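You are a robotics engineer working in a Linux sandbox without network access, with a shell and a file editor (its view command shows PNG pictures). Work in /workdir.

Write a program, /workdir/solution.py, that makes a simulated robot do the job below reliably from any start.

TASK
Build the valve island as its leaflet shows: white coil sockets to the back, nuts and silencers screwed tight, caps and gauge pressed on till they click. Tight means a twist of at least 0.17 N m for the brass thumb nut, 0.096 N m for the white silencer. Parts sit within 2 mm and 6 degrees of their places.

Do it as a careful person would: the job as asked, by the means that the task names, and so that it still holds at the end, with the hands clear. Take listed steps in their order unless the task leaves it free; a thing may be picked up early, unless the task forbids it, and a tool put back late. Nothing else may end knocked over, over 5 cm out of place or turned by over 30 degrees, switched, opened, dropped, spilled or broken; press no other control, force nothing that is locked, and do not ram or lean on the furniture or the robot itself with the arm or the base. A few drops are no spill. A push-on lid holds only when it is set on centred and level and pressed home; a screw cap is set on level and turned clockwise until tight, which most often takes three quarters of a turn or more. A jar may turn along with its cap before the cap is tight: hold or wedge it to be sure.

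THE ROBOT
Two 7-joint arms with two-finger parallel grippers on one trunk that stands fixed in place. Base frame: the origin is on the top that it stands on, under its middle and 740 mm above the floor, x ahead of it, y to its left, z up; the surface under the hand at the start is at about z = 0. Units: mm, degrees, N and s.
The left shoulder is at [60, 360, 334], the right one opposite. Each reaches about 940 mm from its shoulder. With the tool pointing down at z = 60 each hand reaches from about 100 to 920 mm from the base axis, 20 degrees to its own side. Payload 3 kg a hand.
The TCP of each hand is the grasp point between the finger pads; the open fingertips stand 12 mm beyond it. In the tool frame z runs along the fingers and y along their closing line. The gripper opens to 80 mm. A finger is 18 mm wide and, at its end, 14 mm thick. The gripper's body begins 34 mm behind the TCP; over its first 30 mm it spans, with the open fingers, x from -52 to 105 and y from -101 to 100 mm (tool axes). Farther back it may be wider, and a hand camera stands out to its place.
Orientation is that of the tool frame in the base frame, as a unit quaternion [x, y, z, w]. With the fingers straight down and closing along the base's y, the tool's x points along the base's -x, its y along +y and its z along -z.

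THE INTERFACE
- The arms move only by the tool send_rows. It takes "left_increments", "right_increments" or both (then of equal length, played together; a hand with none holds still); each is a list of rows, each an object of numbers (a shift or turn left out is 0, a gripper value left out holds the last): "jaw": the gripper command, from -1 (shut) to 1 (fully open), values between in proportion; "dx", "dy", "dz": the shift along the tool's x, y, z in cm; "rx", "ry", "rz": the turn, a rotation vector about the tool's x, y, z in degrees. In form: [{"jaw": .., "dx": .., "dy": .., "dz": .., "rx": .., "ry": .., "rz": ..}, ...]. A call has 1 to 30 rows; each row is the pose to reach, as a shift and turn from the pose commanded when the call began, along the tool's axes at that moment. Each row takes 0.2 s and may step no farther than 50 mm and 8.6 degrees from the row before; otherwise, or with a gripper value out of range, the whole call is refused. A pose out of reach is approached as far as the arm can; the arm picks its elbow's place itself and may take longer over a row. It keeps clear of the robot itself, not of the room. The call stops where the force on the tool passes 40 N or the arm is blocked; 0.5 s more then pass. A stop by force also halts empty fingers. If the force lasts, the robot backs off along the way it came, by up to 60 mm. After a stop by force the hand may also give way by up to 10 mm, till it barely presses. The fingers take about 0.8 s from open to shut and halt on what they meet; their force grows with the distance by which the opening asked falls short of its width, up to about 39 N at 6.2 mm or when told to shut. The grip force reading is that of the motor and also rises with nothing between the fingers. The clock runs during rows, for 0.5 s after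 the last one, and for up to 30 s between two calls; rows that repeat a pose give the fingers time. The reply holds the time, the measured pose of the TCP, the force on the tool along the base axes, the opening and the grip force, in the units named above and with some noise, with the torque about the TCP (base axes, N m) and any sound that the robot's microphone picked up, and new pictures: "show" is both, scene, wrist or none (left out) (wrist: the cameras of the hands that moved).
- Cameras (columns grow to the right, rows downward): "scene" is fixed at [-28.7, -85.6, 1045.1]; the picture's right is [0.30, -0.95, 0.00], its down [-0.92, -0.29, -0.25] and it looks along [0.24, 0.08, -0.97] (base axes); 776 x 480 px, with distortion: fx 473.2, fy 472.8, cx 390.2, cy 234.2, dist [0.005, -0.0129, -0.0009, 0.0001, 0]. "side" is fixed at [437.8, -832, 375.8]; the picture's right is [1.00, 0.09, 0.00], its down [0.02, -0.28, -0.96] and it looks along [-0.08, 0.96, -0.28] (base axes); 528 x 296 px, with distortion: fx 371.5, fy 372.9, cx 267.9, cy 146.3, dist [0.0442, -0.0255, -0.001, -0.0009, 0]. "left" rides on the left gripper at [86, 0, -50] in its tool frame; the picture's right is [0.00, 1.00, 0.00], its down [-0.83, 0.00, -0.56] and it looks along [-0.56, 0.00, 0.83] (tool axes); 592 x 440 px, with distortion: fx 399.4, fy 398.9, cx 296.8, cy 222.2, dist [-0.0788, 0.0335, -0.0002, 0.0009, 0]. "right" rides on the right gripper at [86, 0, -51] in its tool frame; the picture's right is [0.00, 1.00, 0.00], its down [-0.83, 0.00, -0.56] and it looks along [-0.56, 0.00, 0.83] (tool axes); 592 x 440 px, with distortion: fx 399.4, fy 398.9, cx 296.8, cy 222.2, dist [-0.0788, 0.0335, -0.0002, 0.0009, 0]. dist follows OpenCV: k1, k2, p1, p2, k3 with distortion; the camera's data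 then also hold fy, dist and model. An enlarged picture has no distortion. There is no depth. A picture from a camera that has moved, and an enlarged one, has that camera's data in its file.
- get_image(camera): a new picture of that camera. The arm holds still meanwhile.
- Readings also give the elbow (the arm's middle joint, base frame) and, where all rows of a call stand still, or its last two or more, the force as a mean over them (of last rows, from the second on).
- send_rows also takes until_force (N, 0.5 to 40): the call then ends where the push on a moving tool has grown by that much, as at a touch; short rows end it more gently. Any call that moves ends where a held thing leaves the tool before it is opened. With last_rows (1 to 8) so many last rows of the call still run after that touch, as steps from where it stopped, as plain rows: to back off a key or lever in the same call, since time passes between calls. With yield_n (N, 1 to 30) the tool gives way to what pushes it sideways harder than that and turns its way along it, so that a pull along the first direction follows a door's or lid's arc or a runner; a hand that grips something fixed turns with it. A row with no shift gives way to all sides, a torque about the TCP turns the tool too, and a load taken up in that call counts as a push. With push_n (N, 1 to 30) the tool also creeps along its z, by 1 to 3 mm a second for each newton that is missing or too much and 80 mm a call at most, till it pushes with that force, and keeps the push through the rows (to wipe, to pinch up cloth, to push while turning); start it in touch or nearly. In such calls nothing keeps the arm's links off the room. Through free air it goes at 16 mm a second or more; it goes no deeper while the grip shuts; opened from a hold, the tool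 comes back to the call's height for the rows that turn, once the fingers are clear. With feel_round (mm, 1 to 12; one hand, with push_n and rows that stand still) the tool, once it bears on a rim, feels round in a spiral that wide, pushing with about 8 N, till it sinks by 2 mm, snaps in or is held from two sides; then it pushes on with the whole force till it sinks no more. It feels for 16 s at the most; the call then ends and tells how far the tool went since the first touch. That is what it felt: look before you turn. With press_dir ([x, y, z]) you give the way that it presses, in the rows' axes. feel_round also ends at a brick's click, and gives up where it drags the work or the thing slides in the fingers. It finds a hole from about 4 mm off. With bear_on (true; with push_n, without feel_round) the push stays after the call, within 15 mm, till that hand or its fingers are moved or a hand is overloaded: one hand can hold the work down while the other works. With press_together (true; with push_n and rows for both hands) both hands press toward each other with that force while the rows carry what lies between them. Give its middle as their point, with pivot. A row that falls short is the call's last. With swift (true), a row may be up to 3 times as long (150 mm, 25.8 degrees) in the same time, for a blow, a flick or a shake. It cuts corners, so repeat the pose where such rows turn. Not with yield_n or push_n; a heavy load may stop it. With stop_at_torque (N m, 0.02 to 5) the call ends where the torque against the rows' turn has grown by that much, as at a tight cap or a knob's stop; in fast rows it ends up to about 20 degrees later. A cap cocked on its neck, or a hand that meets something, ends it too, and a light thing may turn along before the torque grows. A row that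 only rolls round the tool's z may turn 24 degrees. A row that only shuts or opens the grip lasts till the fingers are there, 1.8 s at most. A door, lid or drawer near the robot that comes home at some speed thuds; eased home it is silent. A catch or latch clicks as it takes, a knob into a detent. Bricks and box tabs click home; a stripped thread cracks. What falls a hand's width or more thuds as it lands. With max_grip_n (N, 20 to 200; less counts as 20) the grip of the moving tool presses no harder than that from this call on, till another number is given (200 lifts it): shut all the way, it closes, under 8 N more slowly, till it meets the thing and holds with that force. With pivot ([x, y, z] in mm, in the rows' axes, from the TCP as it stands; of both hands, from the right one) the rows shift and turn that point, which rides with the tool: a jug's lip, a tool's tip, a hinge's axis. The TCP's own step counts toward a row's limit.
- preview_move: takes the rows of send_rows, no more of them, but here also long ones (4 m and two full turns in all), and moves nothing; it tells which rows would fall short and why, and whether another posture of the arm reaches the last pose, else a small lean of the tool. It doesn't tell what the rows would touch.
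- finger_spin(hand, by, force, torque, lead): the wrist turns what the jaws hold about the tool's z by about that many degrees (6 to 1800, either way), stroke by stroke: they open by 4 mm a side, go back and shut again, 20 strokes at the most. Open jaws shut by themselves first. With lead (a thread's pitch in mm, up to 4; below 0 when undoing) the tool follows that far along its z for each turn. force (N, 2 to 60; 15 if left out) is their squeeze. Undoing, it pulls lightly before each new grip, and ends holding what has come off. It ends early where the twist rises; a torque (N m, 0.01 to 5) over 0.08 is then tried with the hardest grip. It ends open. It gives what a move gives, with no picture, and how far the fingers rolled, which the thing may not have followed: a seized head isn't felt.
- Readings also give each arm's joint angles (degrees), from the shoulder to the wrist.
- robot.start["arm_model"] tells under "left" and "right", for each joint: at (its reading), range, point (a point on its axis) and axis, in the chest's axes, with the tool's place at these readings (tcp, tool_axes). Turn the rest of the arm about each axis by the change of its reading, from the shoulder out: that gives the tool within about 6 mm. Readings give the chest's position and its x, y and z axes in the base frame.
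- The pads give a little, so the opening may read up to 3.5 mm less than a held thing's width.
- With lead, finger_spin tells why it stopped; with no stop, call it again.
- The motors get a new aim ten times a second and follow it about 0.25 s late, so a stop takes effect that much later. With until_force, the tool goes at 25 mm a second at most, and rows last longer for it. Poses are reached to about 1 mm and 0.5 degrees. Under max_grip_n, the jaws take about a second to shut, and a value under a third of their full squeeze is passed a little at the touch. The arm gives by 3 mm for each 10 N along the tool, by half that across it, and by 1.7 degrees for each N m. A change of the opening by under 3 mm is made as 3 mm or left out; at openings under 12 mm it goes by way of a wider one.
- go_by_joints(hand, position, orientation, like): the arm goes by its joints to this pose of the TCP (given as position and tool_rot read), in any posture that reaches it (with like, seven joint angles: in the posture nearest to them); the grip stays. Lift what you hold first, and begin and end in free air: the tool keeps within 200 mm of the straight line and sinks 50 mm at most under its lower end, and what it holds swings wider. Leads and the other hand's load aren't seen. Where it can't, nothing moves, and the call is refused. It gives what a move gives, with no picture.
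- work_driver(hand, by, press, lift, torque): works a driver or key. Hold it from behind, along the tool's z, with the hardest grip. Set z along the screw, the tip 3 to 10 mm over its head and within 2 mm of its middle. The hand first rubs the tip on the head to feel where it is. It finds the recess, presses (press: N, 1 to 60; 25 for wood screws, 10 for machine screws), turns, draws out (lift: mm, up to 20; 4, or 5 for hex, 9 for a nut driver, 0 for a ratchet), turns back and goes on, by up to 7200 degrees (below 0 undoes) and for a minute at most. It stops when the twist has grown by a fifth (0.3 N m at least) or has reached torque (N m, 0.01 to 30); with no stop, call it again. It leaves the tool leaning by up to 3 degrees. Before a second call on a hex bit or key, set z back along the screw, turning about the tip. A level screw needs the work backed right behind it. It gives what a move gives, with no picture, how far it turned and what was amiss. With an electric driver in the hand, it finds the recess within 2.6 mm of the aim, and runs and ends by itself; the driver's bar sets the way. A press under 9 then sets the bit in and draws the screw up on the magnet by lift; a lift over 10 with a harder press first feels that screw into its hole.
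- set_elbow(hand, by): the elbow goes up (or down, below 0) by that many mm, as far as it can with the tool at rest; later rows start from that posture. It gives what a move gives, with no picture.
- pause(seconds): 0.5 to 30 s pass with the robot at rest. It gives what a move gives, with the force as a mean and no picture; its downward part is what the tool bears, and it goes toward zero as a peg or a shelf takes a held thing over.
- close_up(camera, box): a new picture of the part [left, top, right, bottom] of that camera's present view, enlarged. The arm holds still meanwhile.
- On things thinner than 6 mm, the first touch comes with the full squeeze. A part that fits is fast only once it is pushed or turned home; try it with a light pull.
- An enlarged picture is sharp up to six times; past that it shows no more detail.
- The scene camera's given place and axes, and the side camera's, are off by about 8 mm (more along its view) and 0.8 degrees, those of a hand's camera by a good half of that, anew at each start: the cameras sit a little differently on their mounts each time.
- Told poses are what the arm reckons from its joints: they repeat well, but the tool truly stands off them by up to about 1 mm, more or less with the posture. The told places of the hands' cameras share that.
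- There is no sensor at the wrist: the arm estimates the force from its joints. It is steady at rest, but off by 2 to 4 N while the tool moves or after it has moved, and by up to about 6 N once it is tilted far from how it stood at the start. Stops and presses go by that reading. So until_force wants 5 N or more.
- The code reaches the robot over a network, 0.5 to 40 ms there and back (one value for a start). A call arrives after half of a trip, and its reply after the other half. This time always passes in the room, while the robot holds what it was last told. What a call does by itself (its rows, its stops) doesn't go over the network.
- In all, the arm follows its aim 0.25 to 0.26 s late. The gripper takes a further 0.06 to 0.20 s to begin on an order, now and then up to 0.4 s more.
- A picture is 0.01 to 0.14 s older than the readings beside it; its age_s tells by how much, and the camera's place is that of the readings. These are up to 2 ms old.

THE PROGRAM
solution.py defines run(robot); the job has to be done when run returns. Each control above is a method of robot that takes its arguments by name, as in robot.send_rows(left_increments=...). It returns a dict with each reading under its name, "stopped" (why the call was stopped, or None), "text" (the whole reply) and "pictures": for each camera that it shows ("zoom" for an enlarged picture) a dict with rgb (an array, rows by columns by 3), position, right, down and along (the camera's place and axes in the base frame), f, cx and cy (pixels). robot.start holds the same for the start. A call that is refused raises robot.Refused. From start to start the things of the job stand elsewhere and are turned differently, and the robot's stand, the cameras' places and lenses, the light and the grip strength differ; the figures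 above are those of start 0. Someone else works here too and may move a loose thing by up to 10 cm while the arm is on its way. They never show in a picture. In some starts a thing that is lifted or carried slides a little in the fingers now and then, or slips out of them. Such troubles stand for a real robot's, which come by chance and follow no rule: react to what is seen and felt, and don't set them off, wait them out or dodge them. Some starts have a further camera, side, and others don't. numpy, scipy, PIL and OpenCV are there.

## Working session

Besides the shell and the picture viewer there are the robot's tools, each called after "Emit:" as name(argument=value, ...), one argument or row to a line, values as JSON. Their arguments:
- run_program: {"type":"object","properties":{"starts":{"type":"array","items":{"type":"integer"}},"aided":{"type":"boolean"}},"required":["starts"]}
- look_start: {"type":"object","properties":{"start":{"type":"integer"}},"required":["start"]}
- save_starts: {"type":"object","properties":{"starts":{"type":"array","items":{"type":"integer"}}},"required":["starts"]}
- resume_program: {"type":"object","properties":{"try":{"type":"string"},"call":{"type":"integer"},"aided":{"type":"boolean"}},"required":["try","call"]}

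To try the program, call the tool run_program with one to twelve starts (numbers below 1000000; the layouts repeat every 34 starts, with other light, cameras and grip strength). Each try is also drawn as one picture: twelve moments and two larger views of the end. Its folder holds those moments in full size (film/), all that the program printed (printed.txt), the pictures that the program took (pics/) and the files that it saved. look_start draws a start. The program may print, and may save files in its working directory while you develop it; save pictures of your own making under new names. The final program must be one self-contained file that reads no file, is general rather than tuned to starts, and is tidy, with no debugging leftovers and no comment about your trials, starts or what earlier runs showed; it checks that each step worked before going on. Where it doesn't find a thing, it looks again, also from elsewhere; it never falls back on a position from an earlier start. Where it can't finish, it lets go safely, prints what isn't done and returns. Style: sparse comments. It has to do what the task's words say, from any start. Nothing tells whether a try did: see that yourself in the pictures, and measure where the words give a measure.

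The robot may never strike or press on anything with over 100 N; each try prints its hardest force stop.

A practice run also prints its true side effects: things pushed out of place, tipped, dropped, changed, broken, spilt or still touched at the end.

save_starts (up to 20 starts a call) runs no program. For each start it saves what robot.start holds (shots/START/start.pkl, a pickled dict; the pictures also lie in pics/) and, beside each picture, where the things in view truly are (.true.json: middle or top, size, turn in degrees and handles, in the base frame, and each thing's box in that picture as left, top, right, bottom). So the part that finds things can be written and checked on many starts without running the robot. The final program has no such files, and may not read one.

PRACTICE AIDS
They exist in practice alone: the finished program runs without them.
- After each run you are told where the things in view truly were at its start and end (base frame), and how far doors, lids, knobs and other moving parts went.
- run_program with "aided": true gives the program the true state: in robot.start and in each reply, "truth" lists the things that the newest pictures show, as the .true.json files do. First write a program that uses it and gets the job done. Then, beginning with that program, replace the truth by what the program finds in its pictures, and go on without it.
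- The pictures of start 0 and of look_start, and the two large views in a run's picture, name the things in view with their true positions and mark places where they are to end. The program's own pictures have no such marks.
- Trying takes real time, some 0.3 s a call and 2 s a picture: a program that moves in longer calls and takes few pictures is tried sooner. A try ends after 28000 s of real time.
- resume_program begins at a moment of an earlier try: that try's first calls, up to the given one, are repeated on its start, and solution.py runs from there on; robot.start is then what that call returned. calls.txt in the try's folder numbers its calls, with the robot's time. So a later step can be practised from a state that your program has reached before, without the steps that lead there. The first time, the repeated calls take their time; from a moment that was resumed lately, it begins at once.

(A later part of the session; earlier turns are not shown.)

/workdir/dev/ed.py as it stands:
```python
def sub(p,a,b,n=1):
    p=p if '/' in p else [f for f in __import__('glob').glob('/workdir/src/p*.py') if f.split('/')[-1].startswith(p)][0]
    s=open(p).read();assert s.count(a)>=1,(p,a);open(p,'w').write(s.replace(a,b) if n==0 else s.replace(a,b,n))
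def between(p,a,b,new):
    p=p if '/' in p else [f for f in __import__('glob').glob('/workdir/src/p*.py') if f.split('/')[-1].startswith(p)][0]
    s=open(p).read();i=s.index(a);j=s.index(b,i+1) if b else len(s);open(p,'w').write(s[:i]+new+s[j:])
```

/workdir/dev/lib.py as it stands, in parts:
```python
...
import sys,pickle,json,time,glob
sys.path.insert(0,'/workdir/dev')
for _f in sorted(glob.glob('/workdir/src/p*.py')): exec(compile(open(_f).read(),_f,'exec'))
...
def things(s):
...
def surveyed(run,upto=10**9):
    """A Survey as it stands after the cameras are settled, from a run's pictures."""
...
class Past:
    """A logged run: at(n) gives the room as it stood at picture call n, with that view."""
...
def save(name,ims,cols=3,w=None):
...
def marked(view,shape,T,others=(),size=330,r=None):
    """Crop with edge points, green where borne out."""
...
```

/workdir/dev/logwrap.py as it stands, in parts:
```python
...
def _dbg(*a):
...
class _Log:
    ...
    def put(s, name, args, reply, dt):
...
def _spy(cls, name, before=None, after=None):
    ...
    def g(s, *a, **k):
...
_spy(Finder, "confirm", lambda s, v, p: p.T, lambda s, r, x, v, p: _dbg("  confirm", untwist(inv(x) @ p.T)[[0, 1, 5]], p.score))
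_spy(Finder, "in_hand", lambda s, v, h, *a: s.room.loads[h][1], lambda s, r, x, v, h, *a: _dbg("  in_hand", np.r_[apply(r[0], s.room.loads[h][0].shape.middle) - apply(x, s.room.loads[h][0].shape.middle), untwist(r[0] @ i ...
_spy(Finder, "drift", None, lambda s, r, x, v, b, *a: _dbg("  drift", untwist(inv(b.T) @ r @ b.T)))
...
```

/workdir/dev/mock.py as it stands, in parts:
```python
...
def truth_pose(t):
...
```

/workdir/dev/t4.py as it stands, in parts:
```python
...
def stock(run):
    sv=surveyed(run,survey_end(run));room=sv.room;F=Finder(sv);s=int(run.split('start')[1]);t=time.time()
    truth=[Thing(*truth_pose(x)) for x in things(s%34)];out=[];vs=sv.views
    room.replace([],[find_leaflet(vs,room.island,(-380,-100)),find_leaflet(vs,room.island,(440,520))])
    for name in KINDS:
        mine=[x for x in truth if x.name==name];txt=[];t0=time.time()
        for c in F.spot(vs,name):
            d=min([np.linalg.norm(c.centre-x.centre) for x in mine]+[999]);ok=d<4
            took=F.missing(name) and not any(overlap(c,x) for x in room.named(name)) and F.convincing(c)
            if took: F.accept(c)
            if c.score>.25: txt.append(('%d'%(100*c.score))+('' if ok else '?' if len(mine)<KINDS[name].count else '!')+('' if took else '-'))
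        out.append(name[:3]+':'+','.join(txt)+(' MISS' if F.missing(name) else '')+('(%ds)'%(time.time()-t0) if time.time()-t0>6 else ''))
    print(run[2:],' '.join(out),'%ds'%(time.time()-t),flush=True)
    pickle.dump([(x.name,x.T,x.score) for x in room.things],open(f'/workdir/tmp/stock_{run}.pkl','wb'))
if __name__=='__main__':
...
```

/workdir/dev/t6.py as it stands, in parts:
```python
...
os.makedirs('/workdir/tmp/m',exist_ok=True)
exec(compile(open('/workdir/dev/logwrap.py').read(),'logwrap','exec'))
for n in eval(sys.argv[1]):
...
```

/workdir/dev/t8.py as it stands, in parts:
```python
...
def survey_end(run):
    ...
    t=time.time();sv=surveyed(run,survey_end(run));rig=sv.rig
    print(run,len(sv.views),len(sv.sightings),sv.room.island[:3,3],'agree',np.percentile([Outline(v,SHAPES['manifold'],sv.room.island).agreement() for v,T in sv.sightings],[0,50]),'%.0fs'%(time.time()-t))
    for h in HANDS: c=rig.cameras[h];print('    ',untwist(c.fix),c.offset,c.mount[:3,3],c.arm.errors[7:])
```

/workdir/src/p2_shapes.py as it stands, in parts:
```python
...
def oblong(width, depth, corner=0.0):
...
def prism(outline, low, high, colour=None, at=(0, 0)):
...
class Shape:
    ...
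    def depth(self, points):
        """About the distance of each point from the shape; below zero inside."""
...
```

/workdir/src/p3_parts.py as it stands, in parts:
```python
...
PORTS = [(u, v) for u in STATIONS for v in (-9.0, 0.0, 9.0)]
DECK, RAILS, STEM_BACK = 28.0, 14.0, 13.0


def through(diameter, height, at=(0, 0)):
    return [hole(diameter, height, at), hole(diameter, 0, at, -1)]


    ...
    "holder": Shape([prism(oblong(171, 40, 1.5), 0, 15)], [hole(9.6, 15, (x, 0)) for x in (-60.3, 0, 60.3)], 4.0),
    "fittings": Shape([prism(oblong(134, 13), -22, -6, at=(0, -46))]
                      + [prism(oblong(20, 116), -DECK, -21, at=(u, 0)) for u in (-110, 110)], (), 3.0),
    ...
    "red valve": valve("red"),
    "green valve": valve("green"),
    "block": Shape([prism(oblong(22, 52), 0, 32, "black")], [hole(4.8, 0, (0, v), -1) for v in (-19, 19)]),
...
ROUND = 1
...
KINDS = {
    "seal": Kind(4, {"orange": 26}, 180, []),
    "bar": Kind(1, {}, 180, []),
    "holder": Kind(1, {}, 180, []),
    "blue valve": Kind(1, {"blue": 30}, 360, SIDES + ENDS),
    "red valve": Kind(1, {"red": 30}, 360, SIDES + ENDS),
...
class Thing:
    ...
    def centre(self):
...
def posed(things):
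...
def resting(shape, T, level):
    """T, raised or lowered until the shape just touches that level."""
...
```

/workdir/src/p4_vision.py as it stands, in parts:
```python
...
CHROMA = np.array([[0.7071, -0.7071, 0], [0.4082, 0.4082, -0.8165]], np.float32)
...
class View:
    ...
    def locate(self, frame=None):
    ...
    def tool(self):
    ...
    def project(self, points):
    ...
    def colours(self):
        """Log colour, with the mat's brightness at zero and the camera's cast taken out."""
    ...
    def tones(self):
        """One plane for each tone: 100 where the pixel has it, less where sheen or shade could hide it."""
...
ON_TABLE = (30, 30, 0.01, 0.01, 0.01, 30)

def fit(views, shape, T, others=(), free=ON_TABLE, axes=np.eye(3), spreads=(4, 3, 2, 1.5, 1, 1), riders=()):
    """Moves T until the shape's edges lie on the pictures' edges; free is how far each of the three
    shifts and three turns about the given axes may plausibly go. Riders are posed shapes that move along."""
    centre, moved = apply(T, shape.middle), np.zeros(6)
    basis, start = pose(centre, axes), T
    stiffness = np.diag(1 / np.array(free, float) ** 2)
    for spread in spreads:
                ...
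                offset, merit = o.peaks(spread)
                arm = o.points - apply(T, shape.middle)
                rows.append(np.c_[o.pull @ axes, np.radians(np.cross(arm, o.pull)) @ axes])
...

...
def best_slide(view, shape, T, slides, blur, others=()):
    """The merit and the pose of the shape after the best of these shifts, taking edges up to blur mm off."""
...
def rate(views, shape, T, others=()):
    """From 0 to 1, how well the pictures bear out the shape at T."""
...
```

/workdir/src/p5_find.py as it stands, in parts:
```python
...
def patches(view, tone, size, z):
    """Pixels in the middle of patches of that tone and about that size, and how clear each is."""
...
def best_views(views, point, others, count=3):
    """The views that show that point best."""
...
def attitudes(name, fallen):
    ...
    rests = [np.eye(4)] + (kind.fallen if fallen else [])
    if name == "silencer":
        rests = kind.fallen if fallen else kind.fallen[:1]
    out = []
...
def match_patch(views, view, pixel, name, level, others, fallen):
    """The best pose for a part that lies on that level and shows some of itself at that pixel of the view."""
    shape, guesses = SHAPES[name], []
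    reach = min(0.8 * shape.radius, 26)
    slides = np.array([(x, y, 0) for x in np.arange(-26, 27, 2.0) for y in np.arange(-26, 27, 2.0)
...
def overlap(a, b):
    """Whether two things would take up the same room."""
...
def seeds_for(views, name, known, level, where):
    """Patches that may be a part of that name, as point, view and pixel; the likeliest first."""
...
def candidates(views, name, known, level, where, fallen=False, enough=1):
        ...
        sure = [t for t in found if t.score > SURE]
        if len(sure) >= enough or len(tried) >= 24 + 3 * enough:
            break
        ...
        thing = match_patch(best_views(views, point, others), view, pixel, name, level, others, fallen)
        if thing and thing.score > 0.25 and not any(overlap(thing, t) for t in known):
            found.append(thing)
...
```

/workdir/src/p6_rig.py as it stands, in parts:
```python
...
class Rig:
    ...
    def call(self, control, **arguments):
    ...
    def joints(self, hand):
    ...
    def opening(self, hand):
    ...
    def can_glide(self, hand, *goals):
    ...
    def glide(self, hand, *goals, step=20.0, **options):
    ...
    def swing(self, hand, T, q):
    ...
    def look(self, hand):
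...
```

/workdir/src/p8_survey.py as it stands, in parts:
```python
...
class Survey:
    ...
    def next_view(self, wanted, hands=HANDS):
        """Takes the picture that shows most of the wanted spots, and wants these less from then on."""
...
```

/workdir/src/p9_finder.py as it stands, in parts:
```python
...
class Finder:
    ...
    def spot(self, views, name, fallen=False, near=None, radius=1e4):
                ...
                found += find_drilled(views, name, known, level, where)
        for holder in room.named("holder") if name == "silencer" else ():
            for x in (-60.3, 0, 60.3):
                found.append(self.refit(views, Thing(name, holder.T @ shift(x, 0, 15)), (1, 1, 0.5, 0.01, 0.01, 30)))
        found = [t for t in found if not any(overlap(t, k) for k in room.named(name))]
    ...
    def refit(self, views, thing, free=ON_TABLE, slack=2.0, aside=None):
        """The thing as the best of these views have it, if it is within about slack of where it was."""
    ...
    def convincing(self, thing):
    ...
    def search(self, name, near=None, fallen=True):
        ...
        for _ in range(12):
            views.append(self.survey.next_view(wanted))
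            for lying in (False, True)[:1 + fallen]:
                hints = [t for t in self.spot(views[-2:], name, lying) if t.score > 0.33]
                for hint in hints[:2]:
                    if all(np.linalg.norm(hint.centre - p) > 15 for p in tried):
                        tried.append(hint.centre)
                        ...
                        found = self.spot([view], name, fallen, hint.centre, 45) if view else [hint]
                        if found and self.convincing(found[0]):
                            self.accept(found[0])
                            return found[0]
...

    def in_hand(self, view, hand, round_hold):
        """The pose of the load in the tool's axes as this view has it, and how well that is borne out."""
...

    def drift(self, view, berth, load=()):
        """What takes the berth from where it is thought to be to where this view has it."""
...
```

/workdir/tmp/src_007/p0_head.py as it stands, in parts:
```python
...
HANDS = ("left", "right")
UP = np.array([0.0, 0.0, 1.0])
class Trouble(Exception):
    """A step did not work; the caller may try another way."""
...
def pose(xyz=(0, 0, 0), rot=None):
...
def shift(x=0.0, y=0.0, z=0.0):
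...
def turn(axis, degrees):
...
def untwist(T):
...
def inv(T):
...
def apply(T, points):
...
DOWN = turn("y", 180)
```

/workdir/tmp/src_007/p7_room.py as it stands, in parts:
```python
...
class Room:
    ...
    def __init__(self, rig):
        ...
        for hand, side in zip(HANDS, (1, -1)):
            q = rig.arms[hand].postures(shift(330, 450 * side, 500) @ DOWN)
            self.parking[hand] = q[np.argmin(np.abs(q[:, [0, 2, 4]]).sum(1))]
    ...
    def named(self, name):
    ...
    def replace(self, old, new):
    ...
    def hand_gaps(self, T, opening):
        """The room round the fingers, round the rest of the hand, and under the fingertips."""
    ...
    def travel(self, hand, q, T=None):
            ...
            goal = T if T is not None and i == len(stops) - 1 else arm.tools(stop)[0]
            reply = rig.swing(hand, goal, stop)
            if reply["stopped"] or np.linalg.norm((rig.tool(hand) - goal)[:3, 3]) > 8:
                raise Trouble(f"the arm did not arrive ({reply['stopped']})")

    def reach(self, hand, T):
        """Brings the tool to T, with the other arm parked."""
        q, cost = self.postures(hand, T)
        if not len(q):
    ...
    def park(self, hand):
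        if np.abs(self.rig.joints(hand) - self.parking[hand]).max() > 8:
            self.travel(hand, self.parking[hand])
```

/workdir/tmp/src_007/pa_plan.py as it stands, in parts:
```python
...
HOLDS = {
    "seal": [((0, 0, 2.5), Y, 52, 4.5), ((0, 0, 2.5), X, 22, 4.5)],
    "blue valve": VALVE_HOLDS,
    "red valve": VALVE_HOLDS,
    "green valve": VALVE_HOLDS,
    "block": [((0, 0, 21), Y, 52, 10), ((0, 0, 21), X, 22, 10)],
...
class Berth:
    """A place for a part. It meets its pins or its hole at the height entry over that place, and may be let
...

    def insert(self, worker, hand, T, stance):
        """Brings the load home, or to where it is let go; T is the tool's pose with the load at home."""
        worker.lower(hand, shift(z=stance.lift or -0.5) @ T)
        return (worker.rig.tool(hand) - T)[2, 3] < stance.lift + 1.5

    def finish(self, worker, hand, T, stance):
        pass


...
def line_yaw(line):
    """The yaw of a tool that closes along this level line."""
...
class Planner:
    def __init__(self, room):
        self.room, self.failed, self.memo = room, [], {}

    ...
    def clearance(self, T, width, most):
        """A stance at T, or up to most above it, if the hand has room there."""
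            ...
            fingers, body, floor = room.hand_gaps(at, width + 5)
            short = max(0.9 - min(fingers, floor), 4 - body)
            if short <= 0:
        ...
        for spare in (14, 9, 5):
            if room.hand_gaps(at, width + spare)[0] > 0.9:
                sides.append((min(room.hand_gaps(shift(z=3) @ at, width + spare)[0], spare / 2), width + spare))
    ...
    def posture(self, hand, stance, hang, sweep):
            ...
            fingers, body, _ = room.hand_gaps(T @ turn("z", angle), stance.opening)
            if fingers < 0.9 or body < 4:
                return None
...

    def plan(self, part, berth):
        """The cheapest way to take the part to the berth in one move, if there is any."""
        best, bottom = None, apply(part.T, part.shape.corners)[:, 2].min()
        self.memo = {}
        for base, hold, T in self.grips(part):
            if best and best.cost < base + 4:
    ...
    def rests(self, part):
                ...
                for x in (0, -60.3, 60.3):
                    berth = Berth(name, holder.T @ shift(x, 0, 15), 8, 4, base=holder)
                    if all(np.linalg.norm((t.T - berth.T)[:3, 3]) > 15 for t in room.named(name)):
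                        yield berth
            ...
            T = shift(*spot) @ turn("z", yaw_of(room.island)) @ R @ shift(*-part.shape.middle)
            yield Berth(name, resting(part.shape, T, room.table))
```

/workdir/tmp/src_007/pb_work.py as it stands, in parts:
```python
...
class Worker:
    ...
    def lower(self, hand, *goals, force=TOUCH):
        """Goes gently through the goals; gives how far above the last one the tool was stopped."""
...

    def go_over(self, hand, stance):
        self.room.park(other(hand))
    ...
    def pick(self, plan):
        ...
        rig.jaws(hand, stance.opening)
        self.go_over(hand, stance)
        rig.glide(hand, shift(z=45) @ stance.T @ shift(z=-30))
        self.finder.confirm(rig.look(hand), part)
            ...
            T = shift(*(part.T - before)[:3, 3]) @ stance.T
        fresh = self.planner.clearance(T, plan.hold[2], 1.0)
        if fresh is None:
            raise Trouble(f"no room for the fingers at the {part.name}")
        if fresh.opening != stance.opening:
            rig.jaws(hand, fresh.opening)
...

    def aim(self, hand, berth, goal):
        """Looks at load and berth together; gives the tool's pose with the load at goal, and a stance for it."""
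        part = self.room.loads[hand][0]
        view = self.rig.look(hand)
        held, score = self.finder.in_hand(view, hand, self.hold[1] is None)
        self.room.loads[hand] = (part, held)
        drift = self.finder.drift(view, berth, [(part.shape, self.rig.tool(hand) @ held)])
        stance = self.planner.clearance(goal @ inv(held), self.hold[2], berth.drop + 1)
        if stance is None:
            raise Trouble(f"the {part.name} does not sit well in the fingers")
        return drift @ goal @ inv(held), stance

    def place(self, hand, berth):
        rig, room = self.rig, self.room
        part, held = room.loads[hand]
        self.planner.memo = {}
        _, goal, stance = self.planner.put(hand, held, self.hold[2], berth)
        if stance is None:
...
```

View /workdir/tmp/a.png

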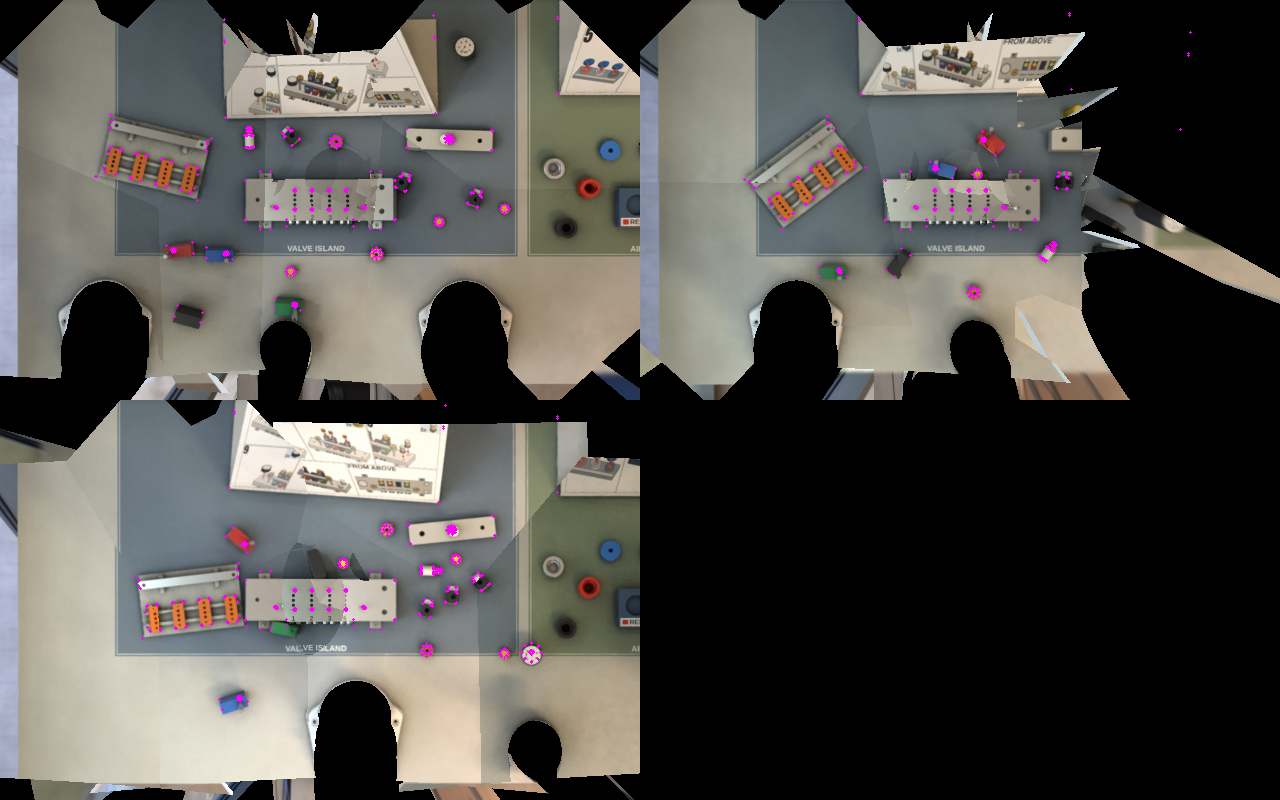

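```bash
cd /workdir && cat > /tmp/a.py <<'E'
import sys;sys.path.insert(0,'/workdir/dev')
from t8 import *
for run,name,p in (('006_start9','gauge',(588,-364)),('006_start4','green valve',None),('007_start2','block',None)):
    sv=surveyed(run,survey_end(run));room=sv.room;F=Finder(sv)
    room.replace([],[Thing(*x) for x in pickle.load(open(f'/workdir/tmp/stock_{run}.pkl','rb')) if x[0] not in(name,'manifold','fittings')])
    if p is None:
        tt=[Thing(*truth_pose(x)) for x in things(int(run.split('start')[1])) if name in x['name']][0];p=tt.centre[:2]
        print('overlaps',[(t.name,t.shape.depth(apply(inv(t.T)@tt.T,tt.shape.cloud)).min()) for t in room.things if overlap(tt,t)],apply(inv(room.island),tt.centre))
    S=seeds_for(sv.views,name,room.things,0,F.on_bench);O=posed(room.things)
    for i,(pt,v,px) in enumerate(S):
        if np.linalg.norm(pt[:2]-p)<35 and i<60:
            B=best_views(sv.views,pt,O);t=match_patch(B,v,px,name,0,O,False);print(run,i,v.call,pt,[b.call for b in B],t and (t.centre,round(t.score,2),[round(rate([b],t.shape,t.T,O),2) for b in B]))
E
timeout 500 python3 /tmp/a.py 2>&1 | sed 's/np.float64//g' | cut -c1-200
```

```text
006_start9 1 48 [ 567.53 -369.73   21.84] [48, 50, 46] (array([ 578.16, -367.2 ,   18.2 ]), (0.32), [(0.41), (0.27), (0.23)])
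006_start9 4 46 [ 570.28 -372.95   21.84] [48, 50, 46] (array([ 571.76, -363.76,   18.2 ]), (0.26), [(0.21), (0.27), (0.36)])
006_start9 5 50 [ 570.79 -369.59   21.84] [48, 50, 46] (array([ 572.05, -367.31,   18.2 ]), (0.28), [(0.21), (0.38), (0.25)])
overlaps [('fittings', (-4.68665666335631))] [-73.19 -56.79   6.42]
006_start4 0 16 [236.41 507.33  25.  ] [35, 45, 14] (array([235.66, 502.28,  34.5 ]), (0.72), [(0.71), (0.76), (0.69)])
006_start4 1 35 [236.68 514.46  25.  ] [35, 45, 14] (array([235.66, 502.24,  34.5 ]), (0.73), [(0.71), (0.77), (0.7)])
006_start4 2 45 [236.66 514.71  25.  ] [35, 45, 14] (array([235.66, 502.23,  34.5 ]), (0.72), [(0.7), (0.77), (0.69)])
006_start4 3 14 [236.58 514.46  25.  ] [35, 45, 14] (array([235.66, 502.26,  34.5 ]), (0.72), [(0.7), (0.77), (0.69)])
006_start4 4 11 [236.46 514.38  25.  ] [35, 45, 14] (array([235.67, 502.23,  34.5 ]), (0.72), [(0.69), (0.77), (0.69)])
006_start4 5 31 [234.73 505.16  25.  ] [35, 45, 14] (array([235.67, 502.23,  34.5 ]), (0.72), [(0.71), (0.77), (0.69)])
006_start4 6 5 [238.58 518.32  25.  ] [35, 45, 14] (array([235.66, 502.25,  34.5 ]), (0.73), [(0.71), (0.77), (0.7)])
006_start4 7 28 [235.45 514.05  25.  ] [35, 45, 14] (array([235.65, 502.23,  34.5 ]), (0.72), [(0.7), (0.77), (0.69)])
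006_start4 8 8 [230.44 502.88  25.  ] [35, 45, 14] (array([235.68, 502.22,  34.5 ]), (0.72), [(0.7), (0.77), (0.69)])
006_start4 9 5 [232.85 484.04  25.  ] [35, 45, 11] (array([235.66, 502.07,  34.5 ]), (0.7), [(0.67), (0.76), (0.68)])
006_start4 10 42 [232.51 480.12  25.  ] [35, 45, 11] (array([235.66, 502.07,  34.5 ]), (0.7), [(0.67), (0.76), (0.68)])
006_start4 11 38 [233.67 485.46  25.  ] [35, 45, 11] (array([235.65, 502.07,  34.5 ]), (0.7), [(0.66), (0.76), (0.68)])
006_start4 12 40 [234.75 476.99  25.  ] [35, 45, 11] (array([235.66, 502.07,  34.5 ]), (0.7), [(0.67), (0.76), (0.67)])
overlaps [] [-178.73  -25.37  -12.43]
007_start2 26 26 [271.45 298.95  19.2 ] [15, 49, 45] (array([266.13, 309.4 ,  16.  ]), (0.49), [(0.53), (0.49), (0.45)])
007_start2 41 32 [269.04 294.48  19.2 ] [32, 26, 15] (array([266.28, 309.31,  16.  ]), (0.58), [(0.65), (0.57), (0.53)])
007_start2 46 24 [272.85 290.21  19.2 ] [15, 49, 45] (array([266.16, 309.39,  16.  ]), (0.49), [(0.51), (0.48), (0.45)])
007_start2 53 15 [273.23 290.41  19.2 ] [15, 49, 45] (array([265.31, 309.28,  16.  ]), (0.43), [(0.48), (0.43), (0.37)])
007_start2 54 49 [271.64 290.09  19.2 ] [15, 49, 45] (array([264.97, 309.2 ,  16.  ]), (0.46), [(0.5), (0.51), (0.36)])
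007_start2 56 45 [271.27 289.46  19.2 ] [15, 49, 45] (array([264.13, 309.22,  16.  ]), (0.39), [(0.35), (0.38), (0.43)])
```

```bash
cd /workdir && cat > /tmp/e.py <<'E'
import sys;sys.path.insert(0,'/workdir/dev')
from ed import *
sub('p3','prism(oblong(134, 13), -22, -6, at=(0, -46))','prism(oblong(120, 12), -22, -6, at=(0, -46))')
sub('p5','reach = min(0.8 * shape.radius, 26)','reach = min(shape.radius, 26)')
sub('p5','len(tried) >= 24 + 3 * enough','len(tried) >= 45')
sub('p5','not any(overlap(thing, t) for t in known):','not any(overlap(thing, t) for t in known if t.name != "fittings"):')
E
python3 /tmp/e.py; cat > /tmp/a.py <<'E'
import sys;sys.path.insert(0,'/workdir/dev')
from t8 import *
run='006_start9';sv=surveyed(run,survey_end(run));room=sv.room;F=Finder(sv);name='gauge'
room.replace([],[Thing(*x) for x in pickle.load(open(f'/workdir/tmp/stock_{run}.pkl','rb')) if x[0] not in(name,'manifold','fittings')])
for v in sv.views:
    if v.call in (46,48,50):
        px,st=patches(v,'white',34,22);d=np.linalg.norm(px-v.project([588,-364,36.]),axis=1);uv=v.project([588,-364,36.]).astype(int);print(v.call,uv,d.min(),st[d.argmin()],(st>st[d.argmin()]).sum(),v.colours[uv[1]+5,uv[0]+5],v.colours[uv[1]+5,uv[0]+5]@CHROMA.T,v.tones[3,uv[1]-9:uv[1]+9,uv[0]-9:uv[0]+9].mean())
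S=seeds_for(sv.views,name,room.things,0,F.on_bench)
print([i for i,s in enumerate(S) if np.linalg.norm(s[0][:2]-(588,-364))<35],len(S))
E
timeout 500 python3 /tmp/a.py 2>&1 | sed 's/np.float64//g' | cut -c1-200
```

```text
46 [ 43 388] 20.68101313923369 0.5796123 2 [0.47 0.4  0.23] [0.05 0.17] 94.1358024691358
48 [481 264] 0.4720528199290972 0.71863735 0 [0.58 0.53 0.35] [0.04 0.17] 98.76543209876543
50 [578 367] 7.883603760326119 0.5743304 2 [0.48 0.42 0.26] [0.04 0.16] 95.37037037037037
[1, 4, 5, 63] 208
```

```bash
cd /workdir && cat > /tmp/e.py <<'E'
import sys;sys.path.insert(0,'/workdir/dev')
from ed import *
between('p4','def fit(views,','    stiffness =','''def fit(views, shape, T, others=(), free=ON_TABLE, axes=np.eye(3), spreads=(4, 3, 2, 1.5, 1, 1), riders=(),
        pivot=None):
    """Moves T until the shape's edges lie on the pictures' edges; free is how far each of the three
    shifts and three turns about the given axes may plausibly go. Riders are posed shapes that move along."""
    pivot, moved = shape.middle if pivot is None else pivot, np.zeros(6)
    basis, start = pose(apply(T, pivot), axes), T
''')
sub('p4','arm = o.points - apply(T, shape.middle)','arm = o.points - apply(T, pivot)')
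between('p9','    def in_hand(','    def drift(','''    def in_hand(self, view, part, held, hold):
        """The pose of the load in the tool's axes as this view has it, and how well that is borne out."""
        shape, T, others = part.shape, view.tool @ held, posed(self.room.things)
        axes = turn("z", line_yaw(view.tool[:3, 1]))[:3, :3]
        spin = 4 if hold[1] is None and KINDS[part.name].period != ROUND else 0.3
        grip = pose(apply(T, hold[0]), axes)

        def settle(start, free):
            found = fit([view], shape, start, others, (*free, spin), axes, (5, 4, 3, 2, 1.5, 1), pivot=hold[0])
            return rate([view], shape, found, others), found

        score, best = settle(T, (0.5, 0.3, 0.3, 0.3, 0.8))
        margin = 0.06
        for pitch in (0, -7, 7, -16, 16):
            start = grip @ turn("y", pitch) @ inv(grip) @ T
            _, start = best_slide(view, shape, start, np.arange(-10, 7, 0.4)[:, None] * UP, 0.5, others)
            slid = settle(start, (2, 0.3, 2, 0.3, 3))
            if slid[0] > score + margin:
                (score, best), margin = slid, 0.02
            if score > 0.7:
                break
        return (inv(view.tool) @ best if score > 0.3 else held), score

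''')
sub('p7','shift(330, 450 * side, 500) @ DOWN','shift(320, 470 * side, 620) @ DOWN')
sub('p7','''            reply = rig.swing(hand, goal, stop)
''','''            try:
                reply = rig.swing(hand, goal, stop)
            except Trouble:
                if not rig.can_glide(hand, goal):
                    raise
                reply = rig.glide(hand, goal, step=30)
''')
sub('p7','''        if np.abs(self.rig.joints(hand) - self.parking[hand]).max() > 8:''','''        if np.abs(self.rig.joints(hand) - self.parking[hand]).max() > 12:''')
# slack once the part is in the hand
sub('pa','self.room, self.failed, self.memo = room, [], {}','self.room, self.failed, self.memo, self.need = room, [], {}, 0.9')
sub('pa','short = max(0.9 - min(fingers, floor), 4 - body)','short = self.need - min(fingers, floor, body - 3)')
sub('pa','if room.hand_gaps(at, width + spare)[0] > 0.9:','if room.hand_gaps(at, width + spare)[0] >= self.need:')
sub('pa','if fingers < 0.9 or body < 4:','if min(fingers, body - 3) < self.need:')
sub('pa','''        self.memo = {}
        for base''','''        self.memo, self.need = {}, 0.9
        for base''')
sub('pa','''    def plan(self, part, berth):''','''    def put_held(self, hand, held, width, berth):
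        """The same for a part that is in the hand already, if need be with no room to spare."""
        for self.need in (0.9, -0.8):
            self.memo = {}
            _, goal, stance = self.put(hand, held, width, berth)
            if stance:
                return goal, stance
        raise Trouble(f"no way to set the {berth.name} down")

    def plan(self, part, berth):''')
sub('pa','if name == "silencer":\n            for holder','if name in ("silencer", "gauge"):\n            for holder')
sub('pa','berth = Berth(name, holder.T @ shift(x, 0, 15), 8, 4, base=holder)\n                    if all(np.linalg.norm((t.T - berth.T)[:3, 3]) > 15 for t in room.named(name)):',
 'berth = Berth(name, holder.T @ shift(x, 0, 15) @ IN_HOLDER[name], 8, 4, base=holder)\n                    if not any(overlap(Thing(name, berth.T), t) for t in room.others(holder, part)):')
sub('pa','yield Berth(name, resting(part.shape, T, room.table))','yield Berth(name, resting(part.shape, T, room.table), drop=7 if name in ("seal", "bar") else 2)')
sub('p3','''def through(''','''IN_HOLDER = {"silencer": shift(), "gauge": shift(z=-10)}


def through(''')
sub('p3','DECK, RAILS, STEM_BACK = 28.0, 14.0, 13.0\n\n\n','DECK, RAILS, STEM_BACK = 28.0, 14.0, 13.0\n')
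sub('p9','''for holder in room.named("holder") if name == "silencer" else ():''','''for holder in room.named("holder") if name in IN_HOLDER else ():''')
sub('p9','''found.append(self.refit(views, Thing(name, holder.T @ shift(x, 0, 15)), (1, 1, 0.5, 0.01, 0.01, 30)))''',
'''there = Thing(name, holder.T @ shift(x, 0, 15) @ IN_HOLDER[name])
                found.append(self.refit(views, there, (1, 1, 0.5 if name == "silencer" else 4, 0.01, 0.01, 30)))''')
between('pa','    def insert(self, worker','    def finish(','''    def insert(self, worker, hand, T, stance):
        """Brings the load home, or to where it is let go; T is the tool's pose with the load at home."""
        low = shift(z=stance.lift or -0.5) @ T
        if worker.lower(hand, low) > 2:
            worker.feel(hand, 10)
        return (worker.rig.tool(hand) - low)[2, 3] < 2

''')
sub('pb','''    def go_over(self''','''    def feel(self, hand, force):
        """Feels round for the way in, and pushes down with that force."""
        down = -self.rig.tool(hand)[2, :3]
        return self.rig.call("send_rows", **{hand + "_increments": [{"dz": 0.0}] * 3}, push_n=force, feel_round=4,
                             press_dir=down.tolist())

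    def go_over(self''')
between('pb','    def aim(self','        self.go_over(hand, stance)\n        hover','''    def aim(self, hand, berth, goal):
        """Looks at load and berth together; gives the tool's pose with the load at goal, and a stance for it."""
        part, held = self.room.loads[hand]
        view = self.rig.look(hand)
        held, _ = self.finder.in_hand(view, part, held, self.hold)
        self.room.loads[hand] = (part, held)
        drift = self.finder.drift(view, berth, [(part.shape, view.tool @ held)])
        for self.planner.need in (0.9, -0.8):
            if stance := self.planner.clearance(goal @ inv(held), self.hold[2], berth.drop + 1):
                return drift @ goal @ inv(held), stance
        raise Trouble(f"the {part.name} does not sit well in the fingers")

    def place(self, hand, berth):
        rig, room = self.rig, self.room
        part, held = room.loads[hand]
        goal, stance = self.planner.put_held(hand, held, self.hold[2], berth)
''')
sub('pb','''        fresh = self.planner.clearance(T, plan.hold[2], 1.0)
''','''        self.planner.need = 0.0
        fresh = self.planner.clearance(T, plan.hold[2], 1.0)
''')
sub('pb','''        if fresh is None:
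''','''        if fresh is None:
            self.planner.failed.append((hand, T))
''')
sub('p9','''            views.append(self.survey.next_view(wanted))
''','''            try:
                views.append(self.survey.next_view(wanted))
            except Trouble:
                break
''')
sub('p9','if t.score > 0.33]','if t.score > 0.3]')
sub('p9','''                        if found and self.convincing(found[0]):
                            self.accept''','''                        if found and self.convincing(found[0]):
                            self.accept''')
sub('dev/logwrap.py','''_spy(Finder, "in_hand", lambda s, v, h, *a: s.room.loads[h][1], lambda s, r, x, v, h, *a: _dbg("  in_hand", np.r_[apply(r[0], s.room.loads[h][0].shape.middle) - apply(x, s.room.loads[h][0].shape.middle), untwist(r[0] @ inv(x))[3:]], r[1], "op", s.rig.opening(h)))''',
'''_spy(Finder, "in_hand", None, lambda s, r, _, v, p, x, hold: _dbg("  in_hand", np.r_[apply(r[0], hold[0]) - apply(x, hold[0]), untwist(r[0] @ inv(x))[3:]], r[1], "op", [s.rig.opening(h) for h in HANDS]))
def _extra(s, r, x, control, **k):
    more = {a: b for a, b in r.items() if not a.startswith(("left_", "right_", "chest")) and a not in ("text", "pictures", "time_s") and b is not None}
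    if more and control != "preview_move": _dbg("   >", control, more)
_spy(Rig, "call", None, _extra)''')
E
python3 /tmp/e.py; cat > dev/t10.py <<'E'
"""in_hand on the logged aim pictures."""
from t8 import *
ims=[]
for run in ('007_start1','007_start2','007_start6','007_start18','007_start20'):
    sv=surveyed(run,survey_end(run));P=Past(run);seen=set()
    for line in open(f'/workdir/runs/{run}/dbg.txt'):
        if 'in_hand' in line:
            n=int(line.split()[0]);v=P.at(n);c=P.rig.cameras[v.hand];g=sv.rig.cameras[v.hand];c.fix,c.mount,c.offset,c.arm.errors=g.fix,g.mount,g.offset,g.arm.errors;v.locate()
            part,held=P.room.loads[v.hand];t=time.time();hold=HOLDS['seal'][0];h,s=P.F.in_hand(v,part,held,hold)
            print(run,n,apply(held,hold[0]),apply(h,hold[0]),untwist(h@inv(held))[3:],round(s,2),'%.1fs'%(time.time()-t));ims.append(marked(v,part.shape,v.tool@h,posed(P.room.things),230))
save('a',ims,6)
E
cd dev; timeout 550 python3 t10.py
```

```text
007_start1 141 [0.27 0.   7.06] [ 0.22 -0.01  9.22] [-0.31 -0.27  0.21] 0.85 0.4s
007_start1 145 [ 2.22 -0.4   7.39] [ 0.5  -0.05  9.05] [-0.25 -5.71  0.13] 0.86 0.4s
007_start1 149 [ 3.68 -0.18  7.53] [ 0.45 -0.04  9.09] [-0.08 -1.26  0.05] 0.85 0.4s
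007_start2 93 [0.54 0.   7.54] [0.7  0.12 7.5 ] [ 0.48 -0.1  -0.26] 0.89 0.4s
007_start2 114 [-0.13  0.    7.67] [-0.81 -0.11  7.43] [ 0.32  0.2  -0.18] 0.93 0.4s
007_start2 118 [ 1.24 -0.15  7.75] [-0.96 -0.12  7.53] [ 0.1   1.51 -0.05] 0.96 0.4s
007_start2 122 [1.18 0.1  7.75] [-0.36 -0.08  7.18] [-0.04  1.08  0.01] 0.9 0.4s
007_start6 129 [ 0.25 -0.    7.56] [-0.1   0.15  7.64] [ 0.5  -0.28 -0.3 ] 0.81 0.4s
007_start6 149 [ 0.17 -0.    7.54] [0.01 0.13 7.36] [ 0.98 -0.24 -0.55] 0.91 0.4s
007_start6 171 [ 0.46 -0.    7.75] [0.19 0.11 7.56] [-0.85 -0.31  0.47] 0.92 0.4s
007_start6 192 [-0.26 -0.    7.54] [-0.11  0.1   7.55] [-0.99 -0.37  0.56] 0.89 0.4s
007_start18 73 [0.43 0.   7.41] [0.11 0.15 7.2 ] [-0.59  0.4   0.41] 0.41 0.5s
007_start18 93 [-0.2  -0.    7.57] [-0.61  0.33  7.58] [-0.59 -0.07  0.37] 0.62 0.5s
007_start20 143 [-0.02 -0.    7.76] [ 0.19 -0.09  5.56] [-1.14  0.47  0.74] 0.8 0.4s
007_start20 166 [0.11 0.   6.86] [-0.35 -0.09  6.46] [ 0.14  0.13 -0.17] 0.64 0.5s
007_start20 189 [0.98 0.   7.63] [ 0.86 -0.1   7.4 ] [-0.21 -0.24  0.13] 0.61 0.5s
```

View /workdir/tmp/a.png

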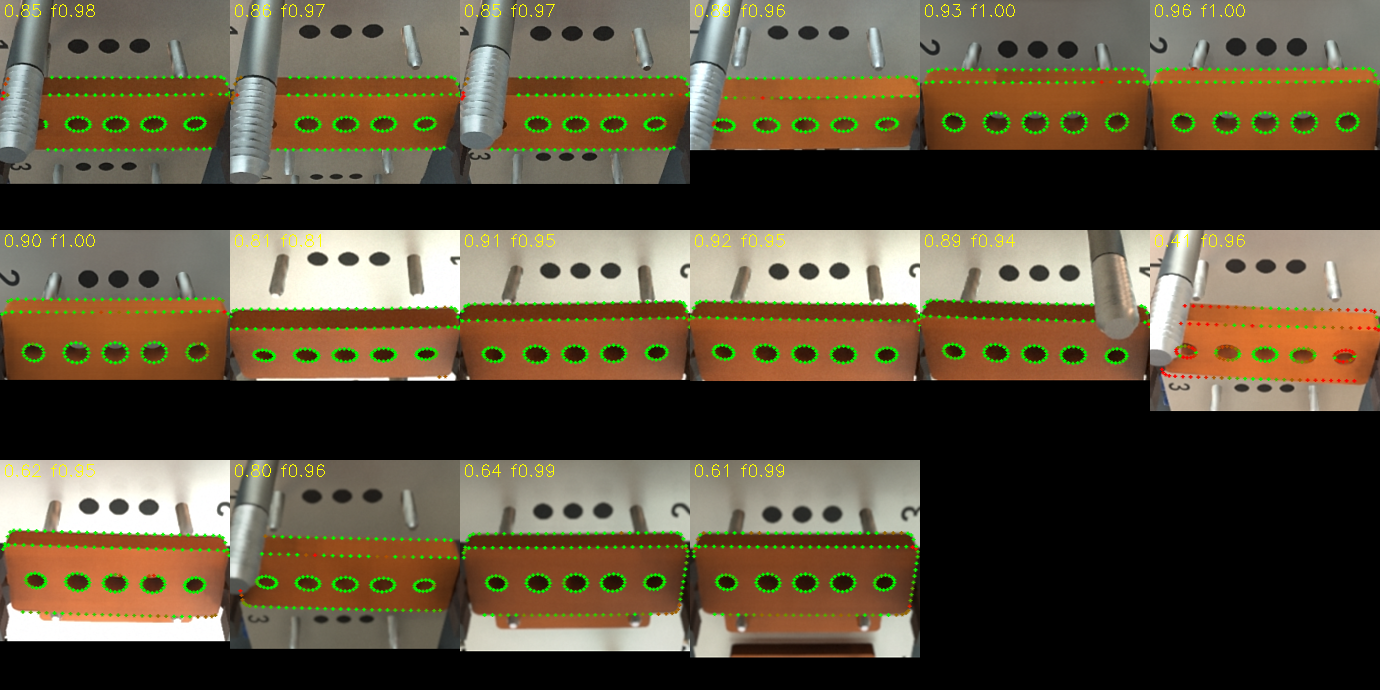

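```bash
cd /workdir; wc -l src/*.py dev/*.py
```

```text
    75 src/p0_head.py
   138 src/p1_kin.py
   123 src/p2_shapes.py
   106 src/p3_parts.py
   307 src/p4_vision.py
   238 src/p5_find.py
   102 src/p6_rig.py
   180 src/p7_room.py
   188 src/p8_survey.py
   198 src/p9_finder.py
   218 src/pa_plan.py
   188 src/pb_work.py
    69 src/pc_job.py
    45 dev/ba0.py
    30 dev/ba1.py
    29 dev/ba2.py
    56 dev/base0.py
     5 dev/build.py
    28 dev/col.py
    37 dev/det0.py
    41 dev/dims.py
    26 dev/dims2.py
    26 dev/dims3.py
     6 dev/ed.py
    15 dev/leaf.py
   121 dev/lib.py
    63 dev/logwrap.py
   125 dev/mock.py
    32 dev/ortho.py
    23 dev/reach.py
    14 dev/sheet.py
    11 dev/t1.py
    11 dev/t10.py
    35 dev/t2.py
    15 dev/t3.py
    18 dev/t4.py
    26 dev/t5.py
     7 dev/t6.py
    18 dev/t7.py
    11 dev/t8.py
    14 dev/t9.py
     6 dev/t_survey.py
     5 dev/times.py
    20 dev/tone.py
     9 dev/tone2.py
  3058 total
```

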